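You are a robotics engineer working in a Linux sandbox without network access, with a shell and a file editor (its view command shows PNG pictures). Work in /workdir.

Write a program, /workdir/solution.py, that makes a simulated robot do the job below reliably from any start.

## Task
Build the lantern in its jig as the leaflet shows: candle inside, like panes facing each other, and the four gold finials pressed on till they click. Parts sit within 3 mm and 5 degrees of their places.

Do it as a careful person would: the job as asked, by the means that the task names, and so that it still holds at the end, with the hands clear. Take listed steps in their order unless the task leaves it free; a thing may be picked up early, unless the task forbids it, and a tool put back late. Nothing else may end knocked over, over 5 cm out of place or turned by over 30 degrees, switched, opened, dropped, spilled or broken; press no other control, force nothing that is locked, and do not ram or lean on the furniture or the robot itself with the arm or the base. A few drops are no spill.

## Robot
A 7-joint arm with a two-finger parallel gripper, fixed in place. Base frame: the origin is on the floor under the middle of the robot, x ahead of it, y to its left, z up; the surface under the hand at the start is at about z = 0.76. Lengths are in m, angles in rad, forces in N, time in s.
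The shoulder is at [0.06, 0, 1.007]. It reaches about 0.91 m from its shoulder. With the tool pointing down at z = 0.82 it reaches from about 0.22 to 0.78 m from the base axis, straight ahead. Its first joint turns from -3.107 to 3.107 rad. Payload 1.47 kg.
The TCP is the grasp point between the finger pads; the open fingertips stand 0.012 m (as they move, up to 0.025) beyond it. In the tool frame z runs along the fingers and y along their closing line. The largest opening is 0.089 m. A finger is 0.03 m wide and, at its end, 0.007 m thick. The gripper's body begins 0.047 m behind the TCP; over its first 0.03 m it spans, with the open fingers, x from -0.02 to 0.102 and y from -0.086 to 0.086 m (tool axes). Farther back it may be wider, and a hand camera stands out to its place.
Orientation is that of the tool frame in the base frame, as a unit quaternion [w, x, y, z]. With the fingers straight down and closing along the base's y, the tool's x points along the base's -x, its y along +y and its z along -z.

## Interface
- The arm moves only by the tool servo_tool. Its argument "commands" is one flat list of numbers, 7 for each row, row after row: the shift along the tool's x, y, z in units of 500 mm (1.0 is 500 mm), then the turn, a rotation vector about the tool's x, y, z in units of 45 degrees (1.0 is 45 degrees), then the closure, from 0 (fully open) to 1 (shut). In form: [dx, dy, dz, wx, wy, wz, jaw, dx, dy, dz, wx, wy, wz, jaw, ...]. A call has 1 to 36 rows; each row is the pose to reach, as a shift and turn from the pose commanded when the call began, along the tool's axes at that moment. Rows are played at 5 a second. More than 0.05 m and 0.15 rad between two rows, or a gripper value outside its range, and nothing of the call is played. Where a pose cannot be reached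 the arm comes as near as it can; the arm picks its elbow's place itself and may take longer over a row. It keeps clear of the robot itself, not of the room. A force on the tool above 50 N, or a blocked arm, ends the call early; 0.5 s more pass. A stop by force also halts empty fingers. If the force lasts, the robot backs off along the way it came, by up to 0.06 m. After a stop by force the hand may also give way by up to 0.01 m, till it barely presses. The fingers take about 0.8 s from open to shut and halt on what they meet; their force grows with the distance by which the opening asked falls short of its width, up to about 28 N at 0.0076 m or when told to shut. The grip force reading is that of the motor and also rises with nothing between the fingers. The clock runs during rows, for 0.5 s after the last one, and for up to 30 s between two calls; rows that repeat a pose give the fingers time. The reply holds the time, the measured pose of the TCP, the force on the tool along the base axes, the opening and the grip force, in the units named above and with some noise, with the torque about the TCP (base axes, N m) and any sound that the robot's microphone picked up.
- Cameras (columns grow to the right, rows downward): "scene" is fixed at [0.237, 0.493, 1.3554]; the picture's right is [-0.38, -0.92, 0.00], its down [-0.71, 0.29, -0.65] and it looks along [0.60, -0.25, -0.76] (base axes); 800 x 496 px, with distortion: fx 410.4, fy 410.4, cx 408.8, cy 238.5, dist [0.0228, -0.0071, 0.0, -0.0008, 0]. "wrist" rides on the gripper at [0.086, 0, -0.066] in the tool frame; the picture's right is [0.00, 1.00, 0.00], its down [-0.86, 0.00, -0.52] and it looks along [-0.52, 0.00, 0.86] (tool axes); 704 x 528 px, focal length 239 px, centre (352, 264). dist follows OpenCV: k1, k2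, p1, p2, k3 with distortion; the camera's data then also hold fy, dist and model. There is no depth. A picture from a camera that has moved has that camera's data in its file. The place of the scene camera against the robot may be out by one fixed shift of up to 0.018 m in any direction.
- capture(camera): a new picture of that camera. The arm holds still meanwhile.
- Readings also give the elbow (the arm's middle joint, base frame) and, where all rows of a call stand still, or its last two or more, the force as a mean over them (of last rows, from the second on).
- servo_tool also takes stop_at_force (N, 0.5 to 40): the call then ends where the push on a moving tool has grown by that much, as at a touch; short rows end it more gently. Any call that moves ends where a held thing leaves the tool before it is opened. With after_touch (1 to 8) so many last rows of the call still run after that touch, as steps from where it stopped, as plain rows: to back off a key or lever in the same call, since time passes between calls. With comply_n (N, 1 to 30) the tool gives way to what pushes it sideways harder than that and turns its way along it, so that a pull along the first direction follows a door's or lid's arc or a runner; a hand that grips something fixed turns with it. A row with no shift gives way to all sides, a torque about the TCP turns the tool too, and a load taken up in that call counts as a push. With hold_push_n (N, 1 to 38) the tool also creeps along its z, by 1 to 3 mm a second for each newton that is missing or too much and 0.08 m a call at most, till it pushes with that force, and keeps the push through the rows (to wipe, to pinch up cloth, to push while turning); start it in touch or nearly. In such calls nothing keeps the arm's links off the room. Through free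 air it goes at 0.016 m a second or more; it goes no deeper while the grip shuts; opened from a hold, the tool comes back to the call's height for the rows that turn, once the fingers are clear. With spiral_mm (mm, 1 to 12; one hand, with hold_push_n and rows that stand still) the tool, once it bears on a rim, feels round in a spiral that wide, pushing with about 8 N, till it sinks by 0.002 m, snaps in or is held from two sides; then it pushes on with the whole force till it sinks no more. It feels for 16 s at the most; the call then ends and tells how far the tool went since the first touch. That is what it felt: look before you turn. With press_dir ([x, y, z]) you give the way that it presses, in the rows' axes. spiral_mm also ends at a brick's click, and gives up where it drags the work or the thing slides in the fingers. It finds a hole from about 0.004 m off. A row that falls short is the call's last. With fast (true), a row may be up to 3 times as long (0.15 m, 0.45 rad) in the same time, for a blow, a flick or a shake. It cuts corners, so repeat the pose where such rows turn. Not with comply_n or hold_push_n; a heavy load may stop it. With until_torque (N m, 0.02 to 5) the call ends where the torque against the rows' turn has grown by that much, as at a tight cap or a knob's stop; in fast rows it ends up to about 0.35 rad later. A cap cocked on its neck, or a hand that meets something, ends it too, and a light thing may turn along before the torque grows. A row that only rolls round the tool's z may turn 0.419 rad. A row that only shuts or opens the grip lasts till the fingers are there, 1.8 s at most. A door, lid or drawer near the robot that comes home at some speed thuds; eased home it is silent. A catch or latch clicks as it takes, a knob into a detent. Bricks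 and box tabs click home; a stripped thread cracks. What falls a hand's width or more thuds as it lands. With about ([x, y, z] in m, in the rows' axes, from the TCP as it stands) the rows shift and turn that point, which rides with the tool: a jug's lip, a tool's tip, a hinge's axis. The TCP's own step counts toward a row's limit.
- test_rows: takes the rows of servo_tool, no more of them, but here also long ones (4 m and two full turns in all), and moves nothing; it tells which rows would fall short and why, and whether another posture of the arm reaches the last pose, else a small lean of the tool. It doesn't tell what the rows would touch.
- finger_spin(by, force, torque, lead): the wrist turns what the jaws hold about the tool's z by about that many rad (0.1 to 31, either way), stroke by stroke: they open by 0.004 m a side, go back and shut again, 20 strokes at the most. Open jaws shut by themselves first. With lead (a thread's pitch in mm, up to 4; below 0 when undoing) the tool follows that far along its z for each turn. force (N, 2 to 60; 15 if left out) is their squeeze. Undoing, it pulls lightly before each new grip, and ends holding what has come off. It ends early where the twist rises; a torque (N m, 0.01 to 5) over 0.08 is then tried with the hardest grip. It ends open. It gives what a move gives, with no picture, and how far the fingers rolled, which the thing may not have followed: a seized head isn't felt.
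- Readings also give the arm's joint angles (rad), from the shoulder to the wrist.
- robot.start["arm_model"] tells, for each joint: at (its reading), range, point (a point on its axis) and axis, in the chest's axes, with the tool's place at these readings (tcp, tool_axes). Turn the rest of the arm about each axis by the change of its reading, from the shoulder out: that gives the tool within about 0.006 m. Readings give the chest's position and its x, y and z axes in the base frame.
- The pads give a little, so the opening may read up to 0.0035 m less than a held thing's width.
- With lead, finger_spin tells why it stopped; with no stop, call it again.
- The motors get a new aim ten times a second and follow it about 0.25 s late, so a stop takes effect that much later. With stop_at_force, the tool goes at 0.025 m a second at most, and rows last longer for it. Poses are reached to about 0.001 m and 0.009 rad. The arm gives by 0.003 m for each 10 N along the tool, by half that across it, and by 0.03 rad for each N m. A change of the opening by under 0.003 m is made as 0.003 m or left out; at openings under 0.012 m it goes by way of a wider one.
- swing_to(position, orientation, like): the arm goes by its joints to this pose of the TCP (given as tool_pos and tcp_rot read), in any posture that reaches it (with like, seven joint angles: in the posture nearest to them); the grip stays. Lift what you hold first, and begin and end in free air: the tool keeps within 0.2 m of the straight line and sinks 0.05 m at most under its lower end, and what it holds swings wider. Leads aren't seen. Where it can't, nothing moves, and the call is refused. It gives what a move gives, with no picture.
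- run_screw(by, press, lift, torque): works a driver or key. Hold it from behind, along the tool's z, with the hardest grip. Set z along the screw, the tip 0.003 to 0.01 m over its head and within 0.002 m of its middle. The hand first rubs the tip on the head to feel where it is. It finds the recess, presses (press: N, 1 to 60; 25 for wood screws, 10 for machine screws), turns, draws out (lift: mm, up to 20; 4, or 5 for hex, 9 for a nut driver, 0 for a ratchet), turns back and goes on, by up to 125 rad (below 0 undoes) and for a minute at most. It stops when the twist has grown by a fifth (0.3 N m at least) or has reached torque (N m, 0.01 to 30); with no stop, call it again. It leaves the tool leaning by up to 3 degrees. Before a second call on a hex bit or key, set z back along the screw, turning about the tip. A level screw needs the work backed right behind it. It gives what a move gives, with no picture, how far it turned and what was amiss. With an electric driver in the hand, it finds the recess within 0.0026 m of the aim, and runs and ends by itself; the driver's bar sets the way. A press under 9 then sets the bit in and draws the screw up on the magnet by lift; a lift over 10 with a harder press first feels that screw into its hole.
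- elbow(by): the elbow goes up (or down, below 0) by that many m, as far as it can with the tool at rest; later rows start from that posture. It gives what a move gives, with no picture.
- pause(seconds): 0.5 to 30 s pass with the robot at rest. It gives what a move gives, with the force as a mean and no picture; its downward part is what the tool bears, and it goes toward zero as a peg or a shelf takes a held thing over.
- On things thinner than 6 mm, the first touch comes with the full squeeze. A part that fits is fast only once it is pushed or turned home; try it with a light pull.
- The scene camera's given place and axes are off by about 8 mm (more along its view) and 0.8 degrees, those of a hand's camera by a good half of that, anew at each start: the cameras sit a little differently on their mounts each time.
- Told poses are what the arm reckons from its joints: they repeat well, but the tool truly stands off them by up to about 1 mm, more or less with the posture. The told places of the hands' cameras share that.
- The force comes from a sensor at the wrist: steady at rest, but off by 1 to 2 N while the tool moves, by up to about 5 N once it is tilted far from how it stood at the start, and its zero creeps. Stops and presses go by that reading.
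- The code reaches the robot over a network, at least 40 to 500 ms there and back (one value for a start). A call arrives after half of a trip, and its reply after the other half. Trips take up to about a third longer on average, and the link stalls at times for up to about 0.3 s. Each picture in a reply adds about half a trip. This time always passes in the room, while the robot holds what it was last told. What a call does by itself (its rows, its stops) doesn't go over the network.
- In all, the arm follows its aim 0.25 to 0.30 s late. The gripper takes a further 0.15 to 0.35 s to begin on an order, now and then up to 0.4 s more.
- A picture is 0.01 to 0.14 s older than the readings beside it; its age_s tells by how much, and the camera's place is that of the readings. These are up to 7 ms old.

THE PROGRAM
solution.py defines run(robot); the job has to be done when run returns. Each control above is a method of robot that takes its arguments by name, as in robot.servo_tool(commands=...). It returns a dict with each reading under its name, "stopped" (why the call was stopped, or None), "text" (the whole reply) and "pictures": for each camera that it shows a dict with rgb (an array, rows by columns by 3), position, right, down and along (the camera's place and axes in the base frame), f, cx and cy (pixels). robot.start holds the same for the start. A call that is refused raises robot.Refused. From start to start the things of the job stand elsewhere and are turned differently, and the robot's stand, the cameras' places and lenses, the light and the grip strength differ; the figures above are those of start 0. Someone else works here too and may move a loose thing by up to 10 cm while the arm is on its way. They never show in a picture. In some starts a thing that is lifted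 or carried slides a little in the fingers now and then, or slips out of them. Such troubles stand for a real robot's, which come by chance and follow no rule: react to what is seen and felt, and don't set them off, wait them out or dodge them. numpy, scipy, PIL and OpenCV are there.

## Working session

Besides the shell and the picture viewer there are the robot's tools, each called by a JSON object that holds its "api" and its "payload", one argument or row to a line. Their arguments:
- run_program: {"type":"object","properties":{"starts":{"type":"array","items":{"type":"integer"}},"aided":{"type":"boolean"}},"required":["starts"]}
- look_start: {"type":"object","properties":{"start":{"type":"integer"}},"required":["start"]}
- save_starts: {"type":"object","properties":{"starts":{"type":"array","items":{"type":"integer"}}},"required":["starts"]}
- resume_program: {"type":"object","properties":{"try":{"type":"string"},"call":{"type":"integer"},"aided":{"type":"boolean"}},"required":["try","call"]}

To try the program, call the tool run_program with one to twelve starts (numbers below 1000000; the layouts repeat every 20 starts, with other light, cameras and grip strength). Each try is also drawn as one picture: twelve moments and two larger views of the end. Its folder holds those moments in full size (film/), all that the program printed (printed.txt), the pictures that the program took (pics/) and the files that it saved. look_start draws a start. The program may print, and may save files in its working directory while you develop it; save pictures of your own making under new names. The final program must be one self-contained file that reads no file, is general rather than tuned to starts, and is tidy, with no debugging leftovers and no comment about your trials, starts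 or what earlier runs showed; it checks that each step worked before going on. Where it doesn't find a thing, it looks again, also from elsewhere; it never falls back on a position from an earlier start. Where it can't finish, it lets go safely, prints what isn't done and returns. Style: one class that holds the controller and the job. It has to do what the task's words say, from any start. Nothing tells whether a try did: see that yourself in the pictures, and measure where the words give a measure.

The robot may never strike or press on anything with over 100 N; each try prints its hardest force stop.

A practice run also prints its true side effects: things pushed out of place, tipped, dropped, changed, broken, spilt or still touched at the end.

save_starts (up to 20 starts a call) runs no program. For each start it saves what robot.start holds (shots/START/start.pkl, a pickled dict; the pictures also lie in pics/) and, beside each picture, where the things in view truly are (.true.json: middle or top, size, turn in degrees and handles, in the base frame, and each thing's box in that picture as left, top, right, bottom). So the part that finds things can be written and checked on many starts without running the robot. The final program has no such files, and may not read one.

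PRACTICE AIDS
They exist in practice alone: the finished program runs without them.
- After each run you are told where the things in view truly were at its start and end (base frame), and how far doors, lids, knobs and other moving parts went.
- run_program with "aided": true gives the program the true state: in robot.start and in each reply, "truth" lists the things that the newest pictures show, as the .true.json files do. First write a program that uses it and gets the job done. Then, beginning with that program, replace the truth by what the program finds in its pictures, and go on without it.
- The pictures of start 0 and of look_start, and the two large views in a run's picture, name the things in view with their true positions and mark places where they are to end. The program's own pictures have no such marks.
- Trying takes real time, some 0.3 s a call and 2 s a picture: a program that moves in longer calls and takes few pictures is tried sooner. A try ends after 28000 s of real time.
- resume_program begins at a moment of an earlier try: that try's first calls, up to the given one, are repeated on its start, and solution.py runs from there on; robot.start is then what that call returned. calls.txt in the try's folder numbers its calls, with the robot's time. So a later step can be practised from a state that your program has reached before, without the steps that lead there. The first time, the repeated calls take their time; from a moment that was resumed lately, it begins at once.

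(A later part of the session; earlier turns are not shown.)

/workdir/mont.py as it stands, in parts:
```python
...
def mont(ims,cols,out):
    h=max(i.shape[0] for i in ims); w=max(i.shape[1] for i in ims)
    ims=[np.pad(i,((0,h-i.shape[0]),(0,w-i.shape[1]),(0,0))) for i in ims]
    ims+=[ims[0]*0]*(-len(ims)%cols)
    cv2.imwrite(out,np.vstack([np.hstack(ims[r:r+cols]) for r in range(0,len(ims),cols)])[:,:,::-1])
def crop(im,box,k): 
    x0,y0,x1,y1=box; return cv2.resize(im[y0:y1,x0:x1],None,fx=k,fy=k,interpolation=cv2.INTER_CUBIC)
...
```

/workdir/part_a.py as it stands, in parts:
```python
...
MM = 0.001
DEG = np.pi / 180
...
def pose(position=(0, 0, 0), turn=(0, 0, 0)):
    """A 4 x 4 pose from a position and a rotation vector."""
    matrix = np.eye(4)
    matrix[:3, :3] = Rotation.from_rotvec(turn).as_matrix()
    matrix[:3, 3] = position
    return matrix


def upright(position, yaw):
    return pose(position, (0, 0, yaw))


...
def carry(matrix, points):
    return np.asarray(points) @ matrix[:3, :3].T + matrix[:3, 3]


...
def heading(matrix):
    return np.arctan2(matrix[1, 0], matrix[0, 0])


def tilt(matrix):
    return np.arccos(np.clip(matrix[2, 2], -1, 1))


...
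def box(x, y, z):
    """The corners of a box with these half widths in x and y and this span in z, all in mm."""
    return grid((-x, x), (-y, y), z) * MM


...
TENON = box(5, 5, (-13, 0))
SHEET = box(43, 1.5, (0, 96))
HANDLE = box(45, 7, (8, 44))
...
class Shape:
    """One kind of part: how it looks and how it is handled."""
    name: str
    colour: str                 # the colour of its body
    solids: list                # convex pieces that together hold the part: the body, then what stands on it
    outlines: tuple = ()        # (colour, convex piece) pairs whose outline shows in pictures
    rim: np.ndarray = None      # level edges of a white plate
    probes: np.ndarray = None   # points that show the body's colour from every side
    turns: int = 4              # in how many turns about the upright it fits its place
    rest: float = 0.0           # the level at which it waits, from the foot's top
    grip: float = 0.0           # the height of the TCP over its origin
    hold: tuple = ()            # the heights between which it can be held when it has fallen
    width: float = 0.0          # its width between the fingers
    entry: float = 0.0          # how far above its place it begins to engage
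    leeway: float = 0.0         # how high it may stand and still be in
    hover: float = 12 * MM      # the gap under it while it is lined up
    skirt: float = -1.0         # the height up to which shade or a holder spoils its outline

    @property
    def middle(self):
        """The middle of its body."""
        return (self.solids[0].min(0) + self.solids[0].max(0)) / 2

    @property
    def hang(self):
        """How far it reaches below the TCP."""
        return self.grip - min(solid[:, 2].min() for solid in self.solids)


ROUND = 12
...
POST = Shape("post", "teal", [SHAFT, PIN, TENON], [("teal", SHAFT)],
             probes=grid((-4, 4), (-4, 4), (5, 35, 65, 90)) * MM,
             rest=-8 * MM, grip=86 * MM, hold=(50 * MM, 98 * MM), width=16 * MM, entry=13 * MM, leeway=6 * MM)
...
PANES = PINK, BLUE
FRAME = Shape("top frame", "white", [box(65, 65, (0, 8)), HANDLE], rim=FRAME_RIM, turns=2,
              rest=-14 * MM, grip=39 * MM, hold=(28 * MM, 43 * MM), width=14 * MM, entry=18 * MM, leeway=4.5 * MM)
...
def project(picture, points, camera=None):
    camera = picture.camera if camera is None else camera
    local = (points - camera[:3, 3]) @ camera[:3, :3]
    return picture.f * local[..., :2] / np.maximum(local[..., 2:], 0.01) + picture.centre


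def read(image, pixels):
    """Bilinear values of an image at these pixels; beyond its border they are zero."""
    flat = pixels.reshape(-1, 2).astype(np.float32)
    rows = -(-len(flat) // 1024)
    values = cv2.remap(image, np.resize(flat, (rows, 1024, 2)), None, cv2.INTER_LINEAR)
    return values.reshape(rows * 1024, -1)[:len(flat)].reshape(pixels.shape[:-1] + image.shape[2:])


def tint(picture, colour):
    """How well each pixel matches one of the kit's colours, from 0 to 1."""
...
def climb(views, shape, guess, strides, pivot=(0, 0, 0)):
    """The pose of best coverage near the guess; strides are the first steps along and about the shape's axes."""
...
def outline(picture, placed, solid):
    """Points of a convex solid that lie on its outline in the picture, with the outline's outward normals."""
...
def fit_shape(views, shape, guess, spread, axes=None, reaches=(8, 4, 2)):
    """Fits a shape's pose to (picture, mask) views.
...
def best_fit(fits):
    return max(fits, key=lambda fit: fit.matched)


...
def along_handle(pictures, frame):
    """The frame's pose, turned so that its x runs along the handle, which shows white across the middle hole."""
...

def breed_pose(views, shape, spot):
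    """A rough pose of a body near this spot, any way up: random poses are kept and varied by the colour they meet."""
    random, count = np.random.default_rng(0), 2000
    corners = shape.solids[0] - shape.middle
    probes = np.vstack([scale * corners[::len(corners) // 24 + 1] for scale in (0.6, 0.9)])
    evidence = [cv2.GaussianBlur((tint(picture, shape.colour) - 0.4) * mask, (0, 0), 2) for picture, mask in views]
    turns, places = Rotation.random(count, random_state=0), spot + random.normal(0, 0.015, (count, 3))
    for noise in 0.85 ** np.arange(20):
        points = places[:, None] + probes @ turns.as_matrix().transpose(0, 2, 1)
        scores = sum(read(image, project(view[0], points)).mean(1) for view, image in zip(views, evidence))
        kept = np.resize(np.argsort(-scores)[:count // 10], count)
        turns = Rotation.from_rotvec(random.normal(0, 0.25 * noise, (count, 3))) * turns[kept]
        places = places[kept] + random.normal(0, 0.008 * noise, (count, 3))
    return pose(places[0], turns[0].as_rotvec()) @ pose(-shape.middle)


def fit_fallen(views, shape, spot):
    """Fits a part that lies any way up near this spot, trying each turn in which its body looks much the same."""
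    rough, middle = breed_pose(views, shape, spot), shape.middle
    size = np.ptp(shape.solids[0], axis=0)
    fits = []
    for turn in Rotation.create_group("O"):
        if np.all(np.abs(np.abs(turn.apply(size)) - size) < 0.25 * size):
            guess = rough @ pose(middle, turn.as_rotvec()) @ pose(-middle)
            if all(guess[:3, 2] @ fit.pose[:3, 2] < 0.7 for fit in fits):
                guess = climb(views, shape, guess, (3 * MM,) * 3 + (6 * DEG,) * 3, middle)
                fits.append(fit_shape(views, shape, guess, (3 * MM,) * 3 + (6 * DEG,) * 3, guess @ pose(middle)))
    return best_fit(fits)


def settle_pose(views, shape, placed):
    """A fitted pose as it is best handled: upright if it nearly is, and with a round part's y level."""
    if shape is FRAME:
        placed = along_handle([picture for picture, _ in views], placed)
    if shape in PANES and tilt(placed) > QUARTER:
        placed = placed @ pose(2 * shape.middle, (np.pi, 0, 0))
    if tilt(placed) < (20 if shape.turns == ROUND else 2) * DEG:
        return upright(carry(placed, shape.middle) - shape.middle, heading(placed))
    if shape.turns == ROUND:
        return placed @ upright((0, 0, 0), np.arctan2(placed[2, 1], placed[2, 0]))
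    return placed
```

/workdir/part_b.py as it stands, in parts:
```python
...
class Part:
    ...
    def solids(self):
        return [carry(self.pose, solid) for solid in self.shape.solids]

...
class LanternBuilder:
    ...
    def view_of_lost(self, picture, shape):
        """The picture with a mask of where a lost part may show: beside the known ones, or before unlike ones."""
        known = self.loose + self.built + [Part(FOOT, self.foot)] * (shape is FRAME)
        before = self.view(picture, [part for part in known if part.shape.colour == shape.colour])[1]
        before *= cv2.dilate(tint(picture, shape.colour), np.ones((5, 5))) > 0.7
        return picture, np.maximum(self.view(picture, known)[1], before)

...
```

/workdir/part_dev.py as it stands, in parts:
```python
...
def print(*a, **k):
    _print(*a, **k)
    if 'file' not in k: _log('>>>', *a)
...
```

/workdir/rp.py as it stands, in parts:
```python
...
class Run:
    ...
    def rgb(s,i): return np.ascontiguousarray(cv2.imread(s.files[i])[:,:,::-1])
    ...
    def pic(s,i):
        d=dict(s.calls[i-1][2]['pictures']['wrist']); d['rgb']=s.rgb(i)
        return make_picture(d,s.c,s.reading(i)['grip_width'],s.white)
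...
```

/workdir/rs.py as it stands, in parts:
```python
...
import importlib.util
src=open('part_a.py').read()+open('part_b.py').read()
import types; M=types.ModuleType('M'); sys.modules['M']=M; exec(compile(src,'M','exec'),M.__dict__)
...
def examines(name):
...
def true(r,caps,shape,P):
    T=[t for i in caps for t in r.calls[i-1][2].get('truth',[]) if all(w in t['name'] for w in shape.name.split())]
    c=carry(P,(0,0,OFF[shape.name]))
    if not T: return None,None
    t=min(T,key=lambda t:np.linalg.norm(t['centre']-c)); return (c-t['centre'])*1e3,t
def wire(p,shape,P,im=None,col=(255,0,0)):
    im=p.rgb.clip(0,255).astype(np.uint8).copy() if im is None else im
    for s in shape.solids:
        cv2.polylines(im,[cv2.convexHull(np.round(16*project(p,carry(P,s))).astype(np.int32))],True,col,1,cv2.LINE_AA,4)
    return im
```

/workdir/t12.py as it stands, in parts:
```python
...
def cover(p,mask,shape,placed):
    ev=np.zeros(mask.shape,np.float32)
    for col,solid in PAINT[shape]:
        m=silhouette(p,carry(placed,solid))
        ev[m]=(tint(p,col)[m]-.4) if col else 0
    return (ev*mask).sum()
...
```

View /workdir/v/a.png

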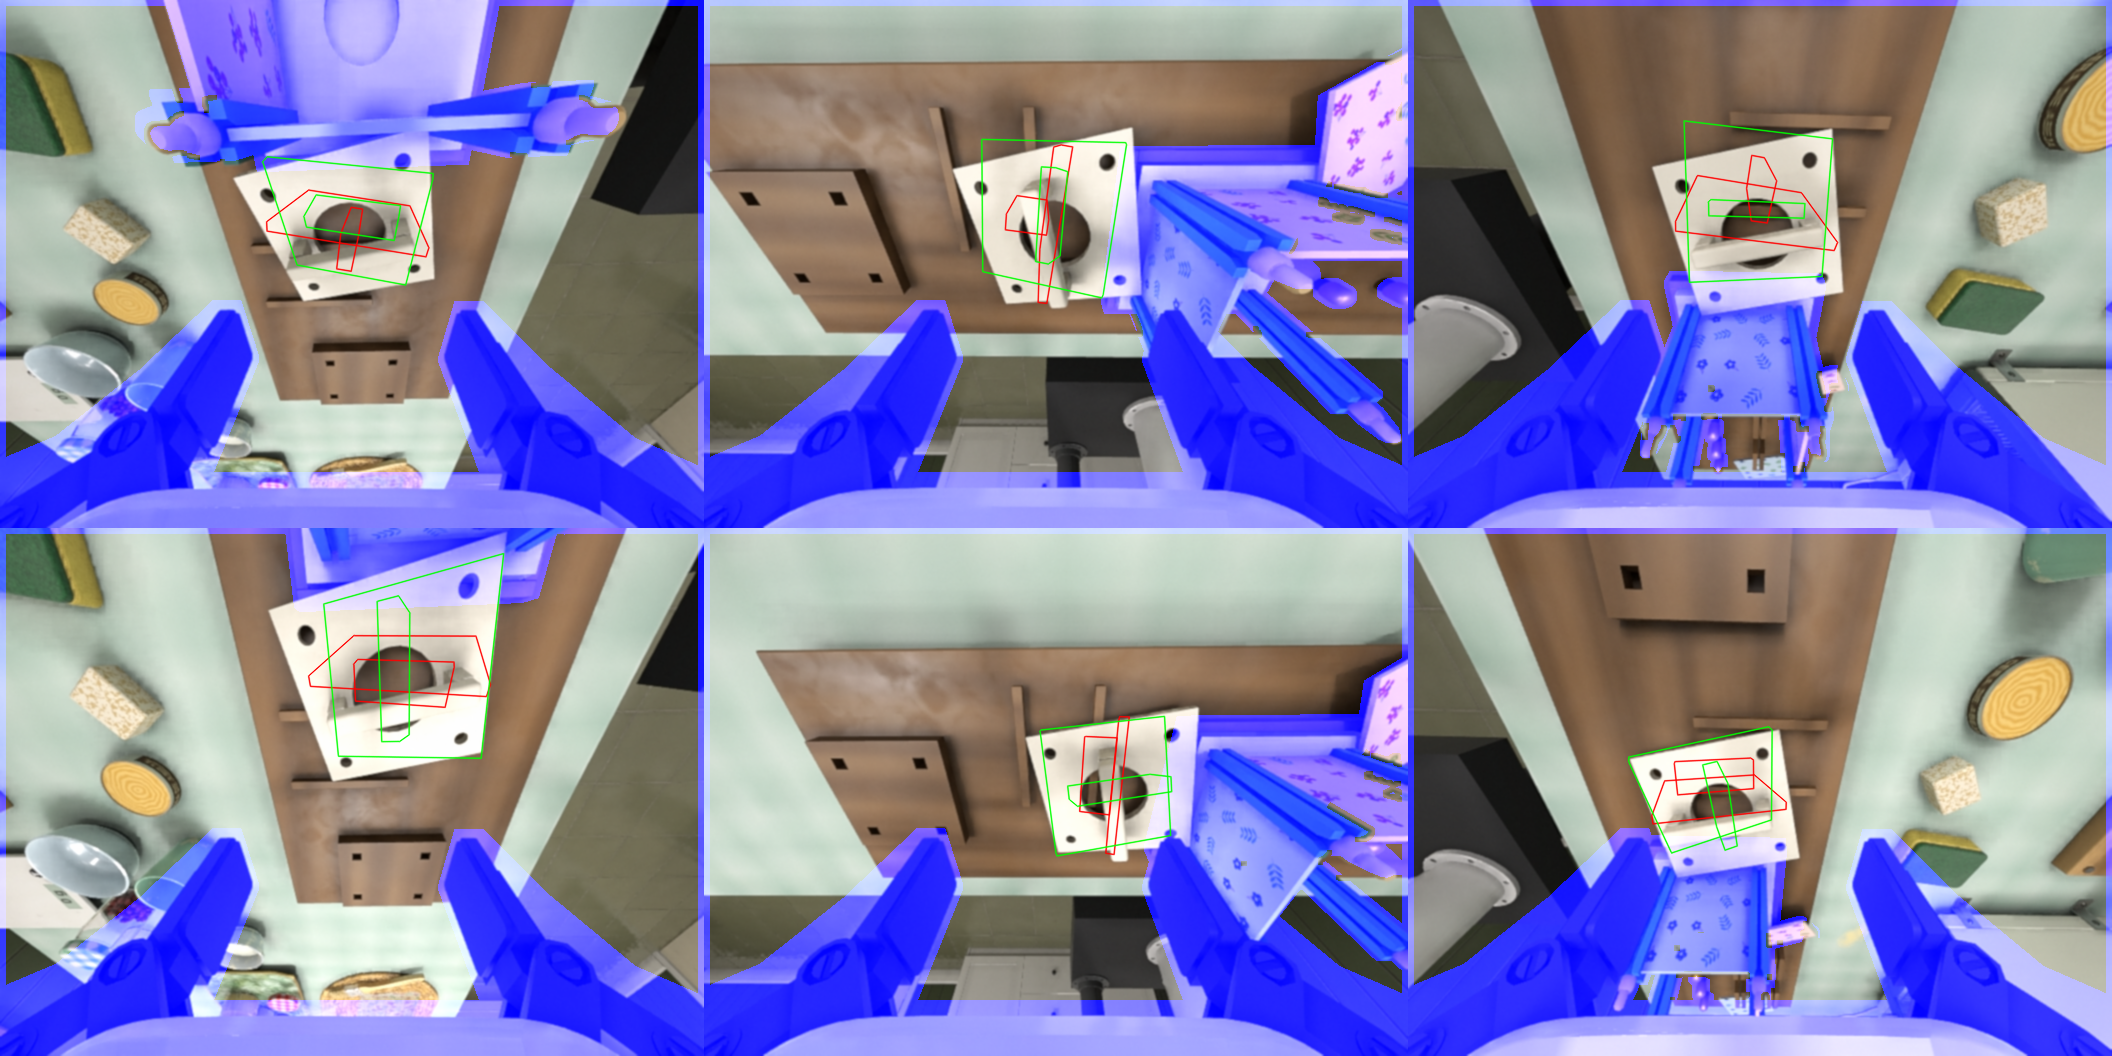

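```bash
cd /workdir && cp part_a.py part_a_v5.py && cp part_b.py part_b_v5.py && python - <<'E'
s=open('part_a.py').read()
old=s[s.index('def fit_fallen'):]
new='''def fit_fallen(views, shape, spot):
    """Fits a part that has fallen near this spot, trying each turn in which its body looks much the same."""
    middle, size = shape.middle, np.ptp(shape.solids[0], axis=0)
    if shape is FRAME:      # it can only be taken with its handle up
        guesses = [upright(spot, yaw) for yaw in (0, 30 * DEG, 60 * DEG)]
    else:
        rough = breed_pose(views, shape, spot)
        turns = {tuple(turn.apply((0, 0, 1)).round()): turn for turn in Rotation.create_group("O")
                 if np.allclose(np.abs(turn.apply(size)), size, rtol=0.25, atol=0)}
        guesses = [rough @ pose(middle, turn.as_rotvec()) @ pose(-middle) for turn in turns.values()]
    spread, whole = (3 * MM,) * 3 + (6 * DEG,) * 3, replace(shape, skirt=-1.0)
    guesses = [climb(views, shape, guess, spread, middle) for guess in guesses]
    return best_fit(fit_shape(views, whole, guess, spread, guess @ pose(middle)) for guess in guesses)


def sharpness(views, shape, placed):
    """How much the pictures change across the outlines of a shape's pieces."""
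    total = 0.0
    for picture, _ in views:
        for solid in shape.solids:
            points, normals = outline(picture, placed, solid)
            pixels = project(picture, carry(placed, points))
            total += np.sqrt(np.abs(read(picture.rgb, pixels + normals) - read(picture.rgb, pixels - normals))).sum()
    return total


def settle_pose(views, shape, placed):
    """A fitted pose as it is best handled: its ends told apart, upright if it nearly is, a round part's y level."""
    if shape is FRAME:
        placed = along_handle([picture for picture, _ in views], placed)
    if shape is POST or shape in PANES:
        placed = max((placed, placed @ shape.upended), key=lambda option: sharpness(views, shape, option))
    if tilt(placed) < (20 if shape.turns == ROUND else 2) * DEG:
        return upright(carry(placed, shape.middle) - shape.middle, heading(placed))
    if shape.turns == ROUND:
        return placed @ upright((0, 0, 0), np.arctan2(placed[2, 1], placed[2, 0]))
    return placed
'''
s=s.replace(old,new)
s=s.replace('''SHEET = box(43, 1.5, (0, 96))''','''SHEET = np.vstack([box(39, 1.5, (0,)), box(43, 1.5, (4, 96))])''')
s=s.replace('''    @property
    def hang(self):''','''    @property
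    def upended(self):
        """The turn that swaps its body's ends."""
        return pose(2 * self.middle, (np.pi, 0, 0))

    @property
    def hang(self):''')
open('part_a.py','w').write(s)
E
cat > t32.py <<'E'
from rs import *
ims=[]
for name in sys.argv[1:]:
  for r,b,shape,spot,caps in examines(name):
    if shape is M.CANDLE and name.endswith('64'): continue
    views=[b.view_of_lost(r.pic(i),shape) for i in caps]
    t=time.time(); f=M.fit_fallen(views,shape,spot); P=M.settle_pose(views,shape,f.pose)
    e,T=true(r,caps,shape,P)
    print(shape.name,caps,e,f'tilt {tilt(P)/DEG:.0f} true {T and T["tilt"]} share {f.share:.2f} n {f.matched} {time.time()-t:.1f}s', [round(M.sharpness(views,shape,q)) for q in (P,P@shape.upended)])
    if f.share>.55:
        p=views[1][0]; c=project(p,carry(P,shape.middle)); x0,y0=int(np.clip(c[0]-100,0,504)),int(np.clip(c[1]-100,0,328))
        im=crop(p.rgb.clip(0,255).astype(np.uint8),(x0,y0,x0+200,y0+200),2).copy()
        for s in shape.solids:
            cv2.polylines(im,[cv2.convexHull(np.round(16*((project(p,carry(P,s))-(x0,y0)+.5)*2-.5)).astype(np.int32))],True,(255,0,0),1,cv2.LINE_AA,4)
        ims.append(im)
mont(ims,5,'v/a.png')
E
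python t32.py 020_start64 020_start65
```

```text
post [619, 623, 627] [-0.19  0.55  0.02] tilt 91 true 90 share 0.75 n 115 0.3s [4829, 4320]
post [757, 761, 765] [-1.47 -0.28 -0.44] tilt 0 true 0 share 0.75 n 152 0.4s [4806, 4804]
post [832, 836, 840] [-1.74  0.54 -0.45] tilt 0 true 0 share 0.65 n 118 0.7s [4286, 4158]
pink pane [931, 935, 939] [-1.48 -0.13 -0.59] tilt 90 true 90 share 0.96 n 153 1.5s [3693, 3609]
blue pane [1047, 1051, 1055] [  0.21  -2.96 -22.93] tilt 87 true 90 share 0.36 n 67 1.6s [2787, 2687]
blue pane [1060, 1064, 1068] [-8.94  1.35 -5.86] tilt 99 true 90 share 0.44 n 80 1.4s [3065, 2952]
blue pane [1111, 1115, 1119] [-0.65  0.72  0.02] tilt 90 true 90 share 0.97 n 180 1.5s [4559, 4330]
blue pane [1124, 1128, 1132] [3.37 5.64 5.41] tilt 119 true 90 share 0.24 n 46 1.1s [1564, 1455]
blue pane [1137, 1141, 1145] [-0.64  1.1   0.1 ] tilt 89 true 90 share 0.97 n 186 1.1s [4950, 4644]
blue pane [1183, 1187, 1191] [-0.52  0.6  -0.13] tilt 89 true 90 share 0.96 n 180 1.4s [4409, 4161]
blue pane [1229, 1233, 1237] [-0.53  0.59 -0.29] tilt 90 true 90 share 0.97 n 181 1.4s [4434, 4176]
blue pane [1275, 1279, 1283] [  0.07 -10.   -22.14] tilt 102 true 90 share 0.11 n 20 1.4s [1276, 1194]
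blue pane [1288, 1292, 1296] [-0.79  0.81  0.31] tilt 90 true 90 share 0.98 n 182 1.4s [4364, 4157]
top frame [1347, 1351, 1355] [-1.36 -0.6  -0.82] tilt 9 true 9 share 0.99 n 241 0.6s [7138, 5942]
top frame [1360, 1364, 1368] [ 170.   -321.69  -71.25] tilt 90 true 9 share 0.01 n 2 1.0s [1194, 1293]
top frame [1373, 1377, 1381] [-1.54 -0.47 -0.8 ] tilt 9 true 9 share 0.99 n 237 1.1s [6883, 5537]
top frame [1386, 1390, 1394] [1.67 5.88 2.22] tilt 7 true 9 share 0.12 n 30 1.1s [2339, 2293]
top frame [1416, 1420, 1424] [-1.27 -0.66 -0.76] tilt 9 true 9 share 0.99 n 240 0.6s [7224, 6000]
top frame [1429, 1433, 1437] [ 205.25 -321.22 -104.22] tilt 5 true 9 share 0.00 n 0 1.0s [943, 917]
top frame [1442, 1446, 1450] [ 37.88 -29.82   9.22] tilt 27 true 9 share 0.10 n 23 1.2s [2512, 2499]
finial [1534, 1538, 1542] [-1.68 -0.53 -1.87] tilt 88 true 90 share 0.68 n 36 1.2s [648, 624]
finial [1644, 1648, 1652] [-1.36 -0.15 -0.09] tilt 0 true 0 share 0.90 n 64 0.9s [1834, 1052]
candle [82, 86, 90] [ 0.48 -0.14 -2.04] tilt 88 true 90 share 0.65 n 158 1.6s [4414, 3701]
post [169, 173, 177] [-0.15  0.49 -6.11] tilt 180 true 0 share 0.81 n 147 0.3s [4590, 4241]
pink pane [268, 272, 276] [ 0.06  0.59 -1.19] tilt 4 true 4 share 0.79 n 117 0.7s [2665, 2536]
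blue pane [376, 380, 384] [ 0.19  0.95 -1.75] tilt 15 true 15 share 0.85 n 145 0.5s [2923, 2882]
top frame [480, 483, 486] [ 219.14 -229.79 -186.71] tilt 84 true 16 share 0.00 n 0 0.8s [375, 343]
top frame [506, 509, 512] [ 210.43 -213.73 -180.57] tilt 75 true 16 share 0.00 n 0 0.7s [488, 496]
top frame [532, 535, 538] [ 208.67 -218.68 -179.9 ] tilt 75 true 16 share 0.00 n 0 0.8s [561, 508]
top frame [558, 561, 564] [ 210.89 -215.76 -178.79] tilt 73 true 16 share 0.00 n 0 0.8s [567, 543]
```

View /workdir/v/a.png

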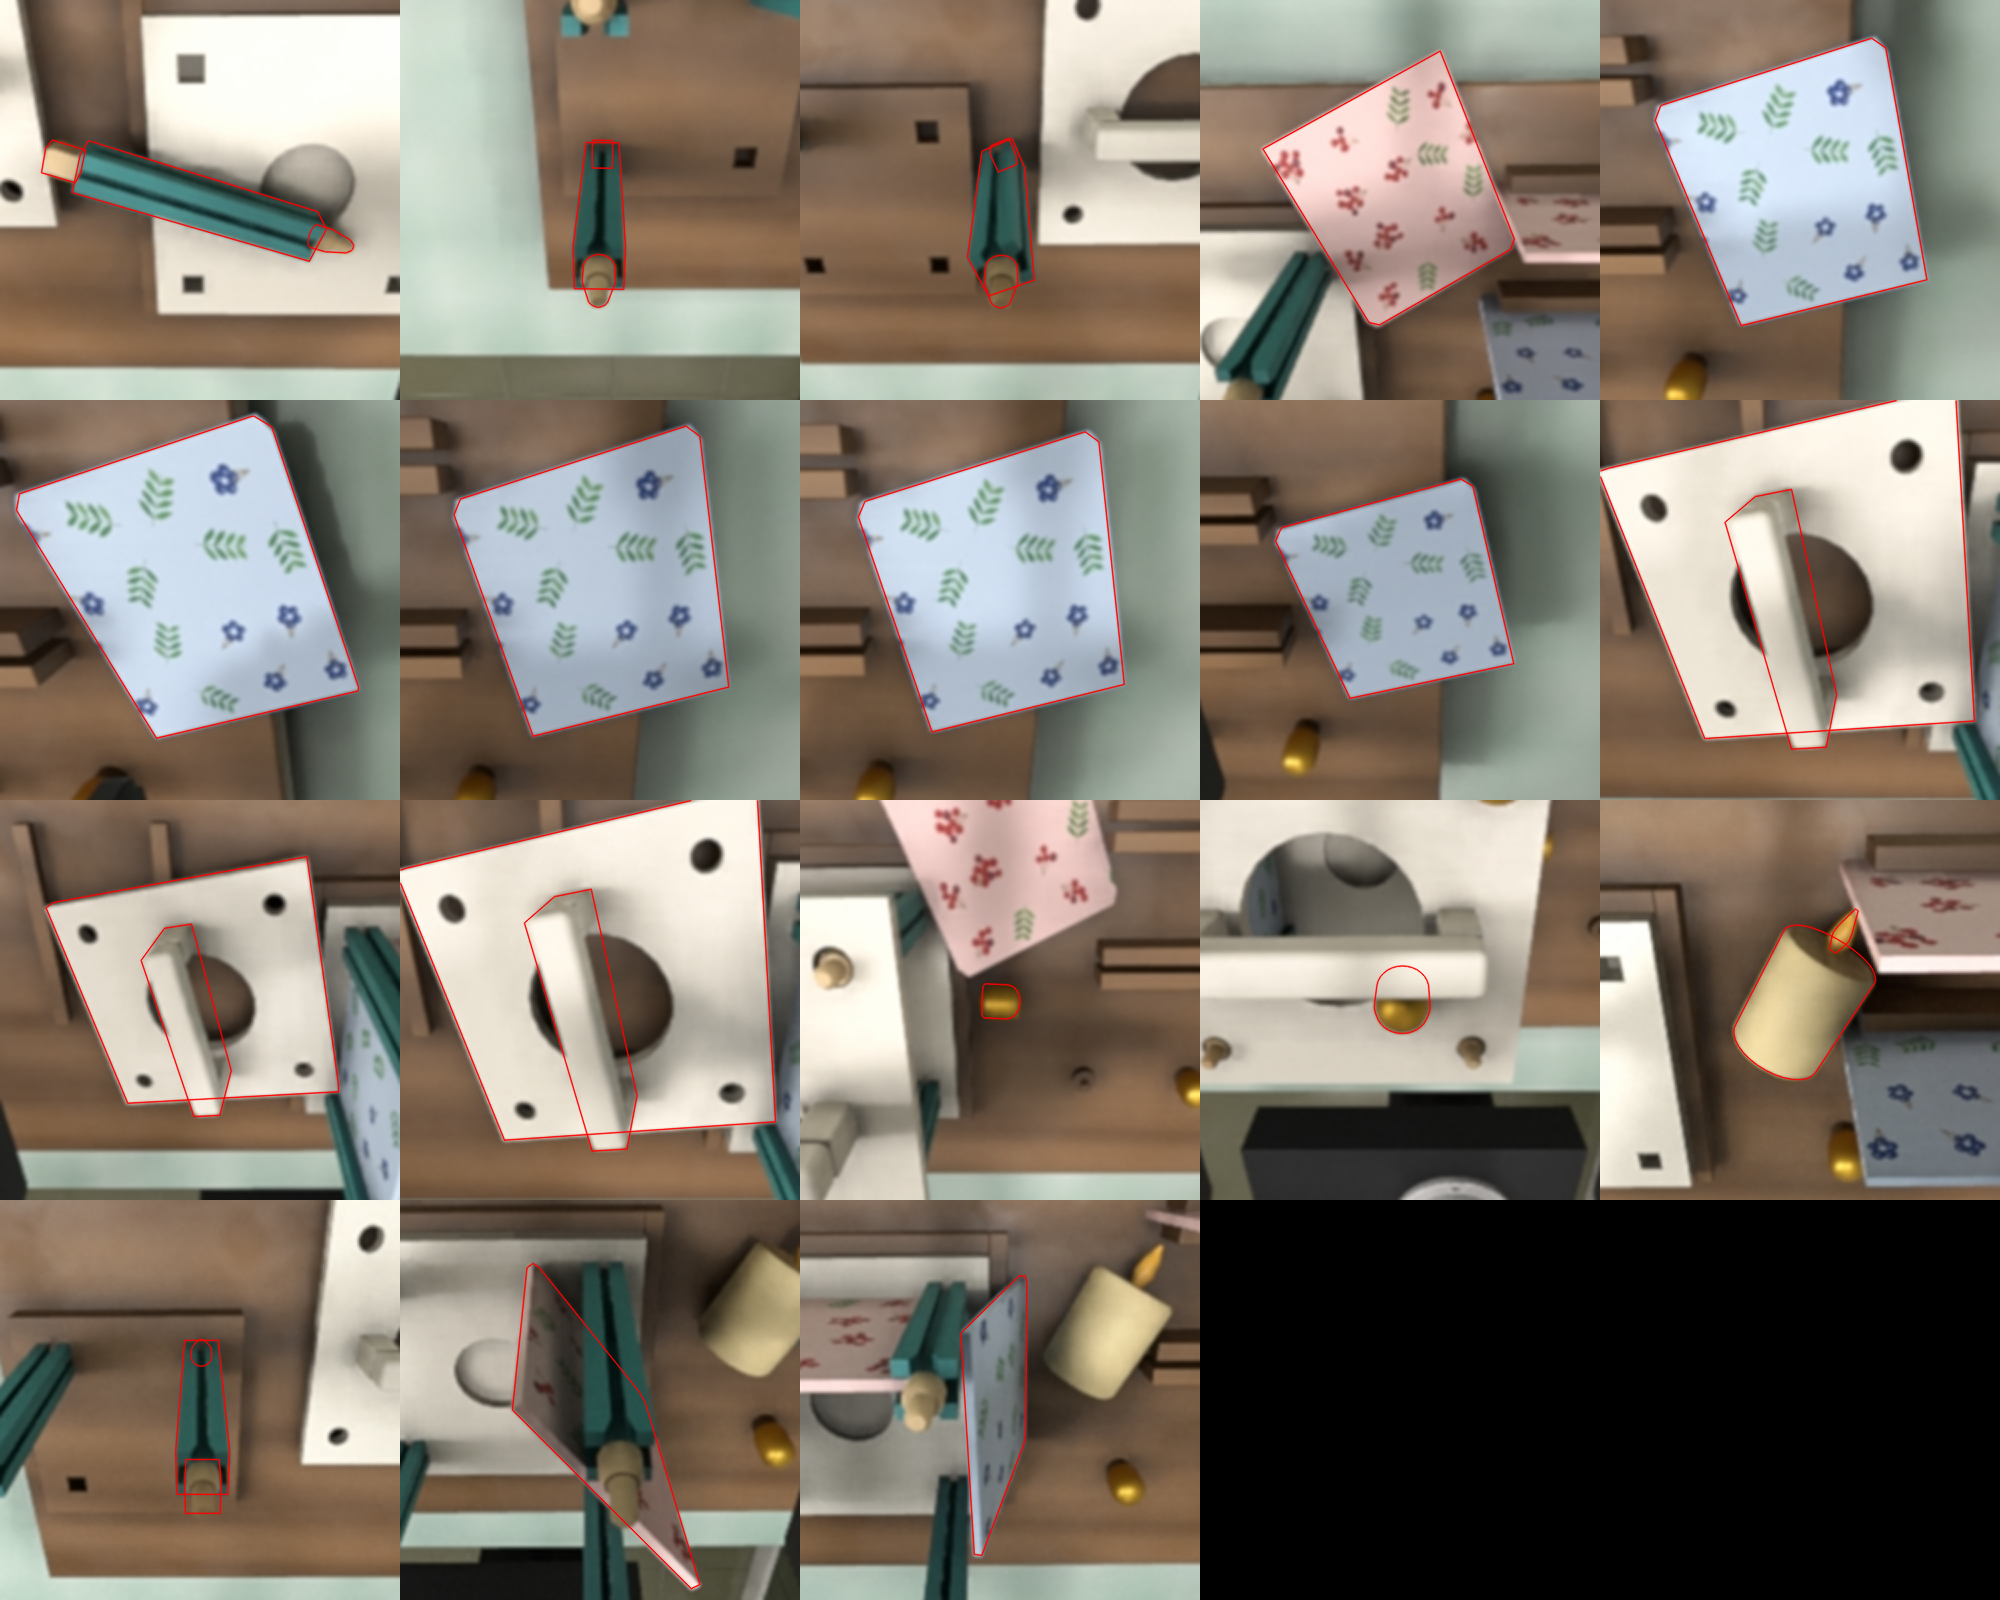

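```bash
cd /workdir && cat > t33.py <<'E'
from rs import *
ims=[]
for r,b,shape,spot,caps in examines('020_start64'):
    if caps[0] not in (1047,1060,1275): continue
    views=[b.view_of_lost(r.pic(i),shape) for i in caps]
    rough=M.breed_pose(views,shape,spot); f=M.fit_fallen(views,shape,spot)
    for p,m in views:
        im=wire(p,shape,rough); im[...,2]=np.where(m>0,im[...,2],255); im[...,0]=im[...,0]*(1-.6*tint(p,shape.colour)); im=wire(p,shape,rough,im); ims.append(wire(p,shape,f.pose,im,(0,255,0)))
mont(ims,3,'v/a.png')
E
python t33.py
```

```text
(no output)
```

View /workdir/v/a.png

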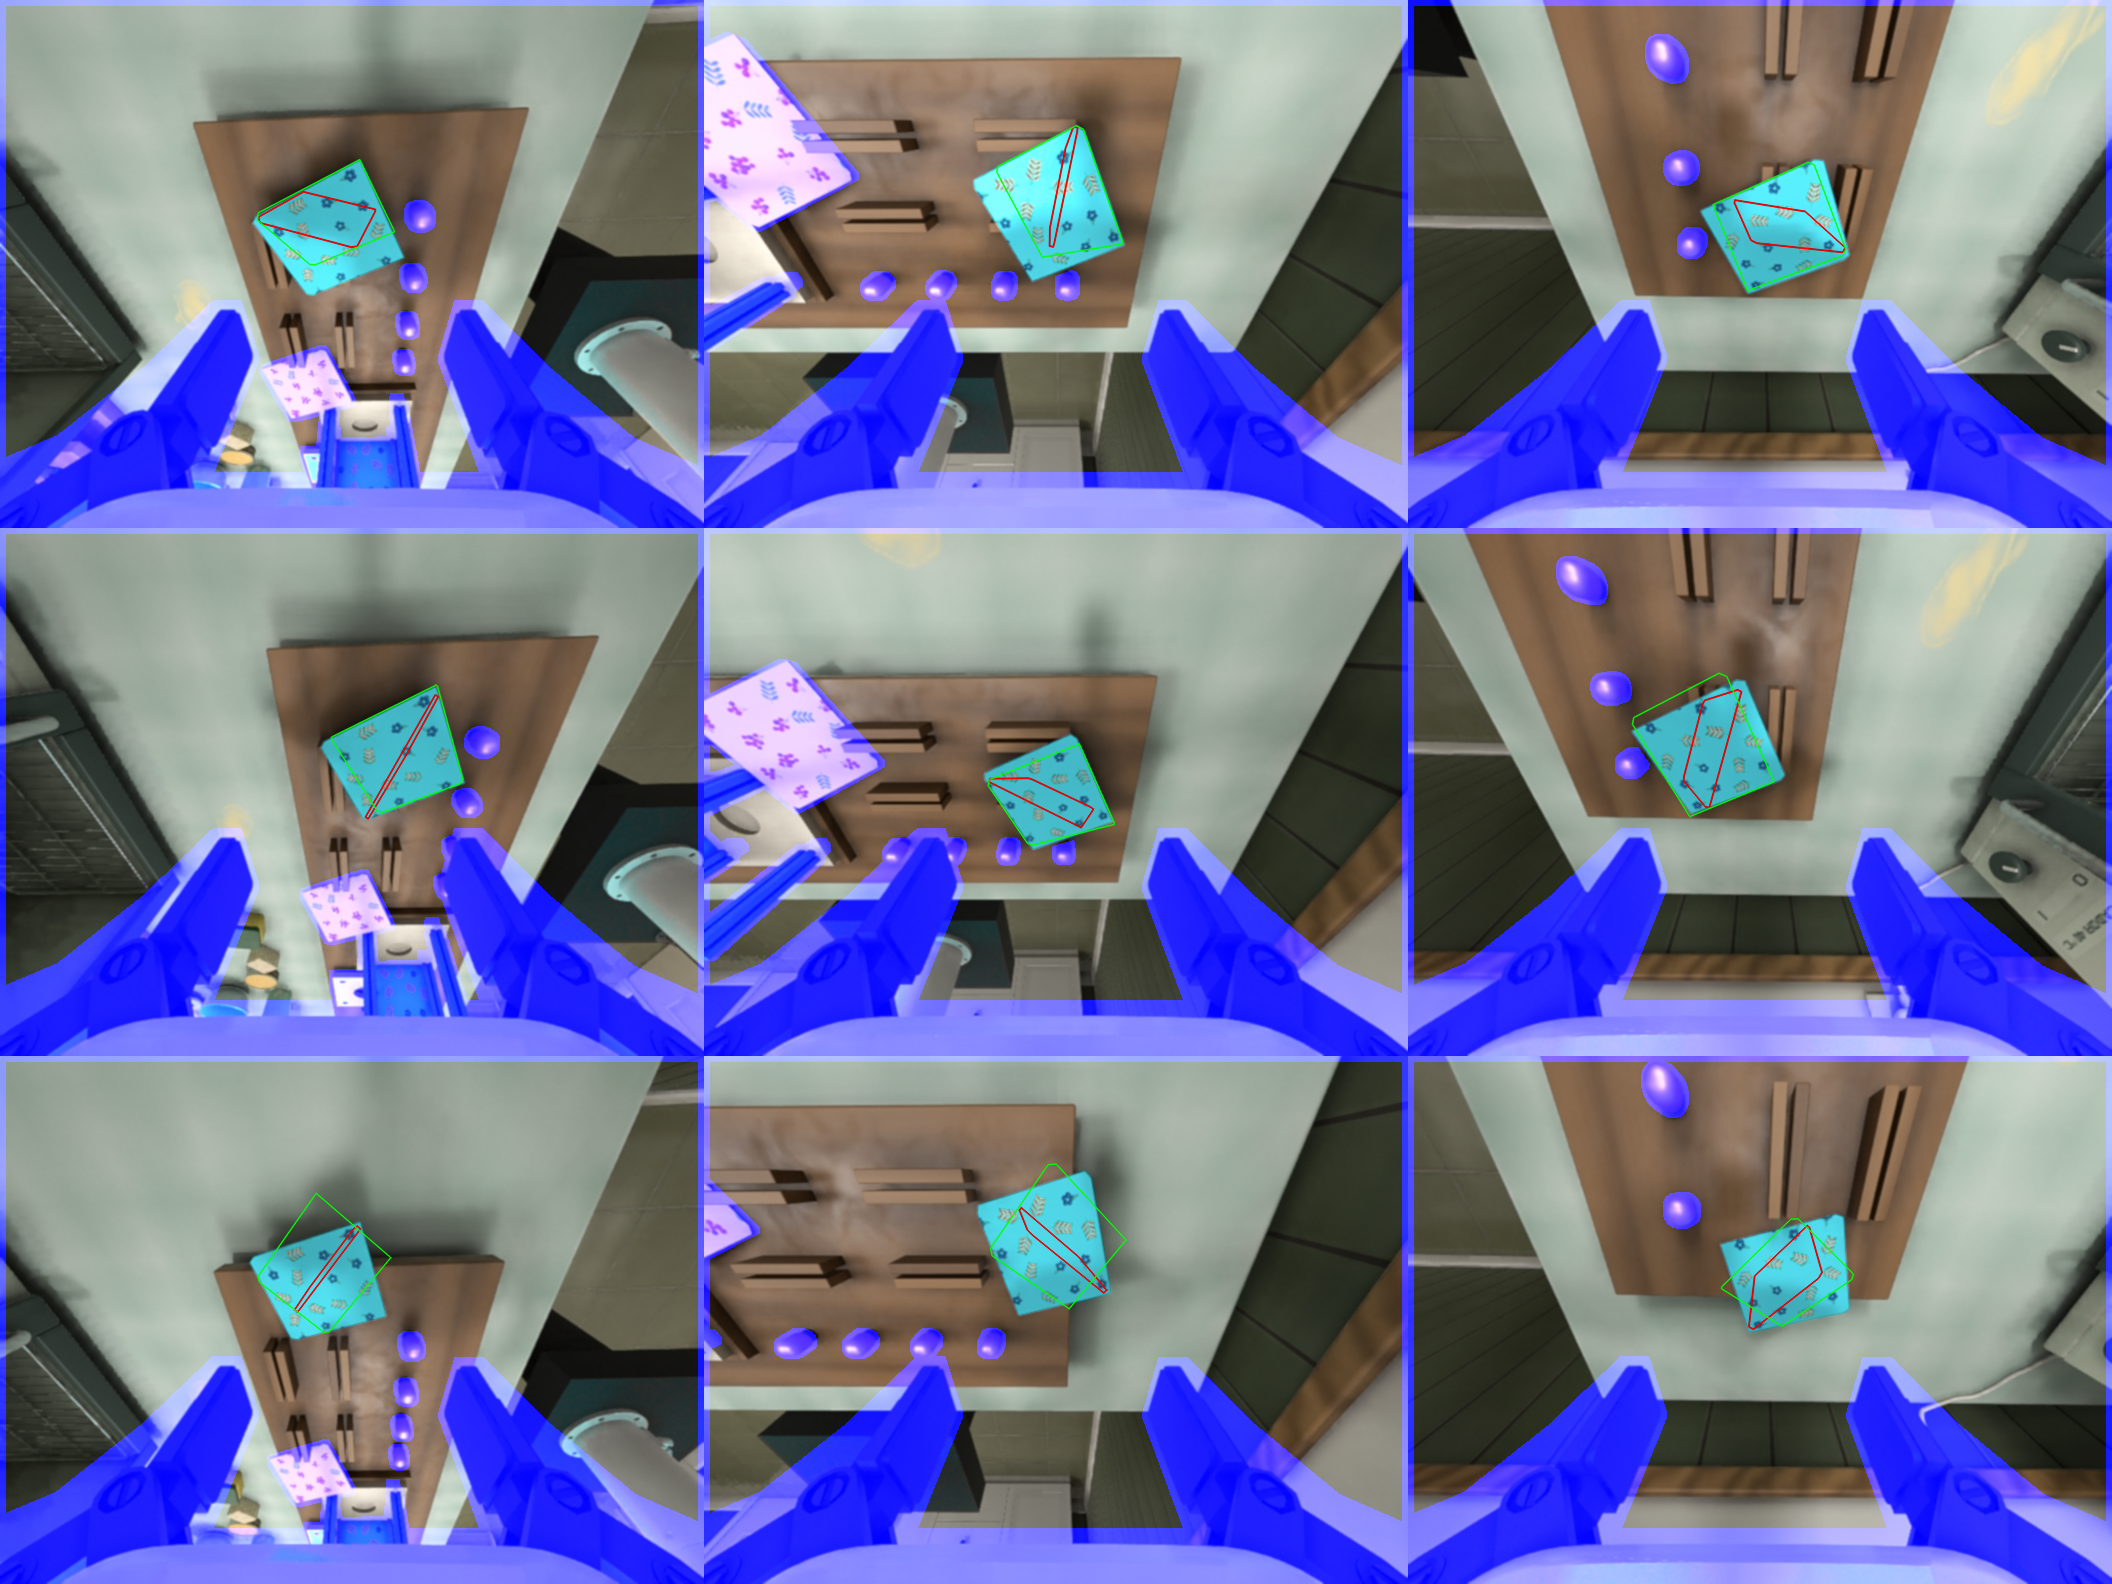

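```bash
cd /workdir && python - <<'E'
s=open('part_a.py').read()
old=s[s.index('def breed_pose'):s.index('def sharpness')]
new='''def breed_pose(views, shape, spot):
    """A rough pose of a body near this spot, any way up: random poses are kept and varied by the colour they cover."""
    random, count = np.random.default_rng(0), 2000
    corners = shape.solids[0] - shape.middle
    probes = np.vstack([scale * corners[::len(corners) // 24 + 1] for scale in (0.6, 0.9)])
    evidence = [cv2.GaussianBlur((tint(picture, shape.colour) - 0.4) * mask, (0, 0), 2) for picture, mask in views]
    turns, places = Rotation.random(count, random_state=0), spot + random.normal(0, 0.015, (count, 3))
    for noise in 0.85 ** np.arange(20):
        points, scores = places[:, None] + probes @ turns.as_matrix().transpose(0, 2, 1), 0
        for (picture, _), image in zip(views, evidence):
            pixels = project(picture, points)
            extent = pixels - pixels.mean(1, keepdims=True)
            area = np.sqrt(np.abs(np.linalg.det(extent.transpose(0, 2, 1) @ extent)))
            scores += area / area.mean() * read(image, pixels).mean(1)
        kept = np.resize(np.argsort(-scores)[:count // 10], count)
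        turns = Rotation.from_rotvec(random.normal(0, 0.25 * noise, (count, 3))) * turns[kept]
        places = places[kept] + random.normal(0, 0.008 * noise, (count, 3))
    return pose(places[0], turns[0].as_rotvec()) @ pose(-shape.middle)


def fit_fallen(views, shape, spot):
    """Fits a part that lies any way up near this spot, trying each turn in which its body looks much the same."""
    rough, middle, size = breed_pose(views, shape, spot), shape.middle, np.ptp(shape.solids[0], axis=0)
    turns = {tuple(turn.apply((0, 0, 1)).round()): turn.as_rotvec() for turn in Rotation.create_group("O")
             if np.allclose(np.abs(turn.apply(size)), size, rtol=0.25, atol=0)}
    spread, whole = (3 * MM,) * 3 + (6 * DEG,) * 3, replace(shape, skirt=-1.0)
    guesses = [climb(views, shape, rough @ pose(middle, turn) @ pose(-middle), spread, middle)
               for turn in turns.values()]
    return best_fit(fit_shape(views, whole, guess, spread, guess @ pose(middle)) for guess in guesses)


'''
s=s.replace(old,new)
s=s.replace('''        placed = max((placed, placed @ shape.upended), key=lambda option: sharpness(views, shape, option))
''','''        placed = max((placed, placed @ shape.upended), key=lambda way: sharpness(views, shape, way) * (8 + way[2, 2]))
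''')
open('part_a.py','w').write(s)
E
python t32.py 020_start64 020_start65
```

```text
post [619, 623, 627] [-0.18  0.57  0.02] tilt 91 true 90 share 0.75 n 115 0.4s [4830, 4312]
post [757, 761, 765] [33.01  1.04  4.14] tilt 72 true 0 share 0.25 n 34 0.7s [2360, 2525]
post [832, 836, 840] [  3.84 -42.56  14.89] tilt 88 true 0 share 0.41 n 30 0.7s [2558, 2562]
pink pane [931, 935, 939] [-1.48 -0.13 -0.46] tilt 90 true 90 share 0.96 n 153 0.7s [3712, 3624]
blue pane [1047, 1051, 1055] [-1.01  0.79  0.3 ] tilt 90 true 90 share 0.98 n 183 0.8s [5123, 4830]
blue pane [1060, 1064, 1068] [-1.29  0.69  0.45] tilt 90 true 90 share 0.98 n 183 0.7s [4860, 4635]
blue pane [1111, 1115, 1119] [-0.65  0.72  0.06] tilt 90 true 90 share 0.97 n 180 0.7s [4562, 4335]
blue pane [1124, 1128, 1132] [-0.9   0.97  0.15] tilt 90 true 90 share 0.97 n 181 0.8s [4492, 4296]
blue pane [1137, 1141, 1145] [-0.64  1.1   0.1 ] tilt 89 true 90 share 0.97 n 186 0.7s [4950, 4644]
blue pane [1183, 1187, 1191] [-0.52  0.61 -0.1 ] tilt 89 true 90 share 0.96 n 180 0.7s [4412, 4163]
blue pane [1229, 1233, 1237] [-0.53  0.6  -0.26] tilt 90 true 90 share 0.97 n 181 0.8s [4440, 4181]
blue pane [1275, 1279, 1283] [-0.62  0.74 -0.1 ] tilt 89 true 90 share 0.97 n 181 0.8s [4532, 4291]
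blue pane [1288, 1292, 1296] [-0.8   0.81  0.35] tilt 90 true 90 share 0.98 n 182 0.7s [4364, 4162]
top frame [1347, 1351, 1355] [  5.07 -26.47   7.58] tilt 147 true 9 share 0.12 n 27 1.0s [2235, 2747]
top frame [1360, 1364, 1368] [ 232.38 -345.03 -144.13] tilt 92 true 9 share 0.00 n 0 0.7s [1129, 1198]
top frame [1373, 1377, 1381] [ -1.55  -5.05 -28.46] tilt 171 true 9 share 0.99 n 239 0.5s [3169, 3263]
top frame [1386, 1390, 1394] [-1.43 -0.61 -0.7 ] tilt 9 true 9 share 0.99 n 220 0.7s [7314, 6074]
top frame [1416, 1420, 1424] [  3.87 -20.67  -0.51] tilt 153 true 9 share 0.19 n 43 1.1s [2448, 2760]
top frame [1429, 1433, 1437] [ 194.04 -305.69 -133.19] tilt 71 true 9 share 0.00 n 0 0.7s [1197, 1255]
top frame [1442, 1446, 1450] [  1.89 -41.69  39.68] tilt 12 true 9 share 0.11 n 19 1.1s [3291, 3119]
finial [1534, 1538, 1542] [-1.66 -0.59 -1.3 ] tilt 90 true 90 share 0.63 n 33 1.9s [656, 630]
finial [1644, 1648, 1652] [-1.23 -2.31 -0.17] tilt 143 true 0 share 0.78 n 43 1.4s [1429, 1164]
candle [82, 86, 90] [ 0.48 -0.17 -2.1 ] tilt 88 true 90 share 0.64 n 157 1.6s [4385, 3669]
post [169, 173, 177] [-2.32 25.18 -8.02] tilt 80 true 0 share 0.26 n 28 0.9s [2672, 2699]
pink pane [268, 272, 276] [ 0.06  0.58 -1.18] tilt 4 true 4 share 0.80 n 119 0.8s [2668, 2536]
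blue pane [376, 380, 384] [ 1.12  7.25 22.44] tilt 43 true 15 share 0.34 n 44 1.5s [1757, 1761]
top frame [480, 483, 486] [ 221.78 -256.45 -183.48] tilt 95 true 16 share 0.00 n 0 0.6s [408, 387]
top frame [506, 509, 512] [ 217.17 -184.35 -283.5 ] tilt 104 true 16 share 0.00 n 0 0.6s [405, 383]
top frame [532, 535, 538] [ 220.91 -259.58 -176.64] tilt 95 true 16 share 0.00 n 0 0.6s [330, 323]
top frame [558, 561, 564] [ 230.69 -167.35 -290.95] tilt 94 true 16 share 0.00 n 0 0.6s [378, 479]
```

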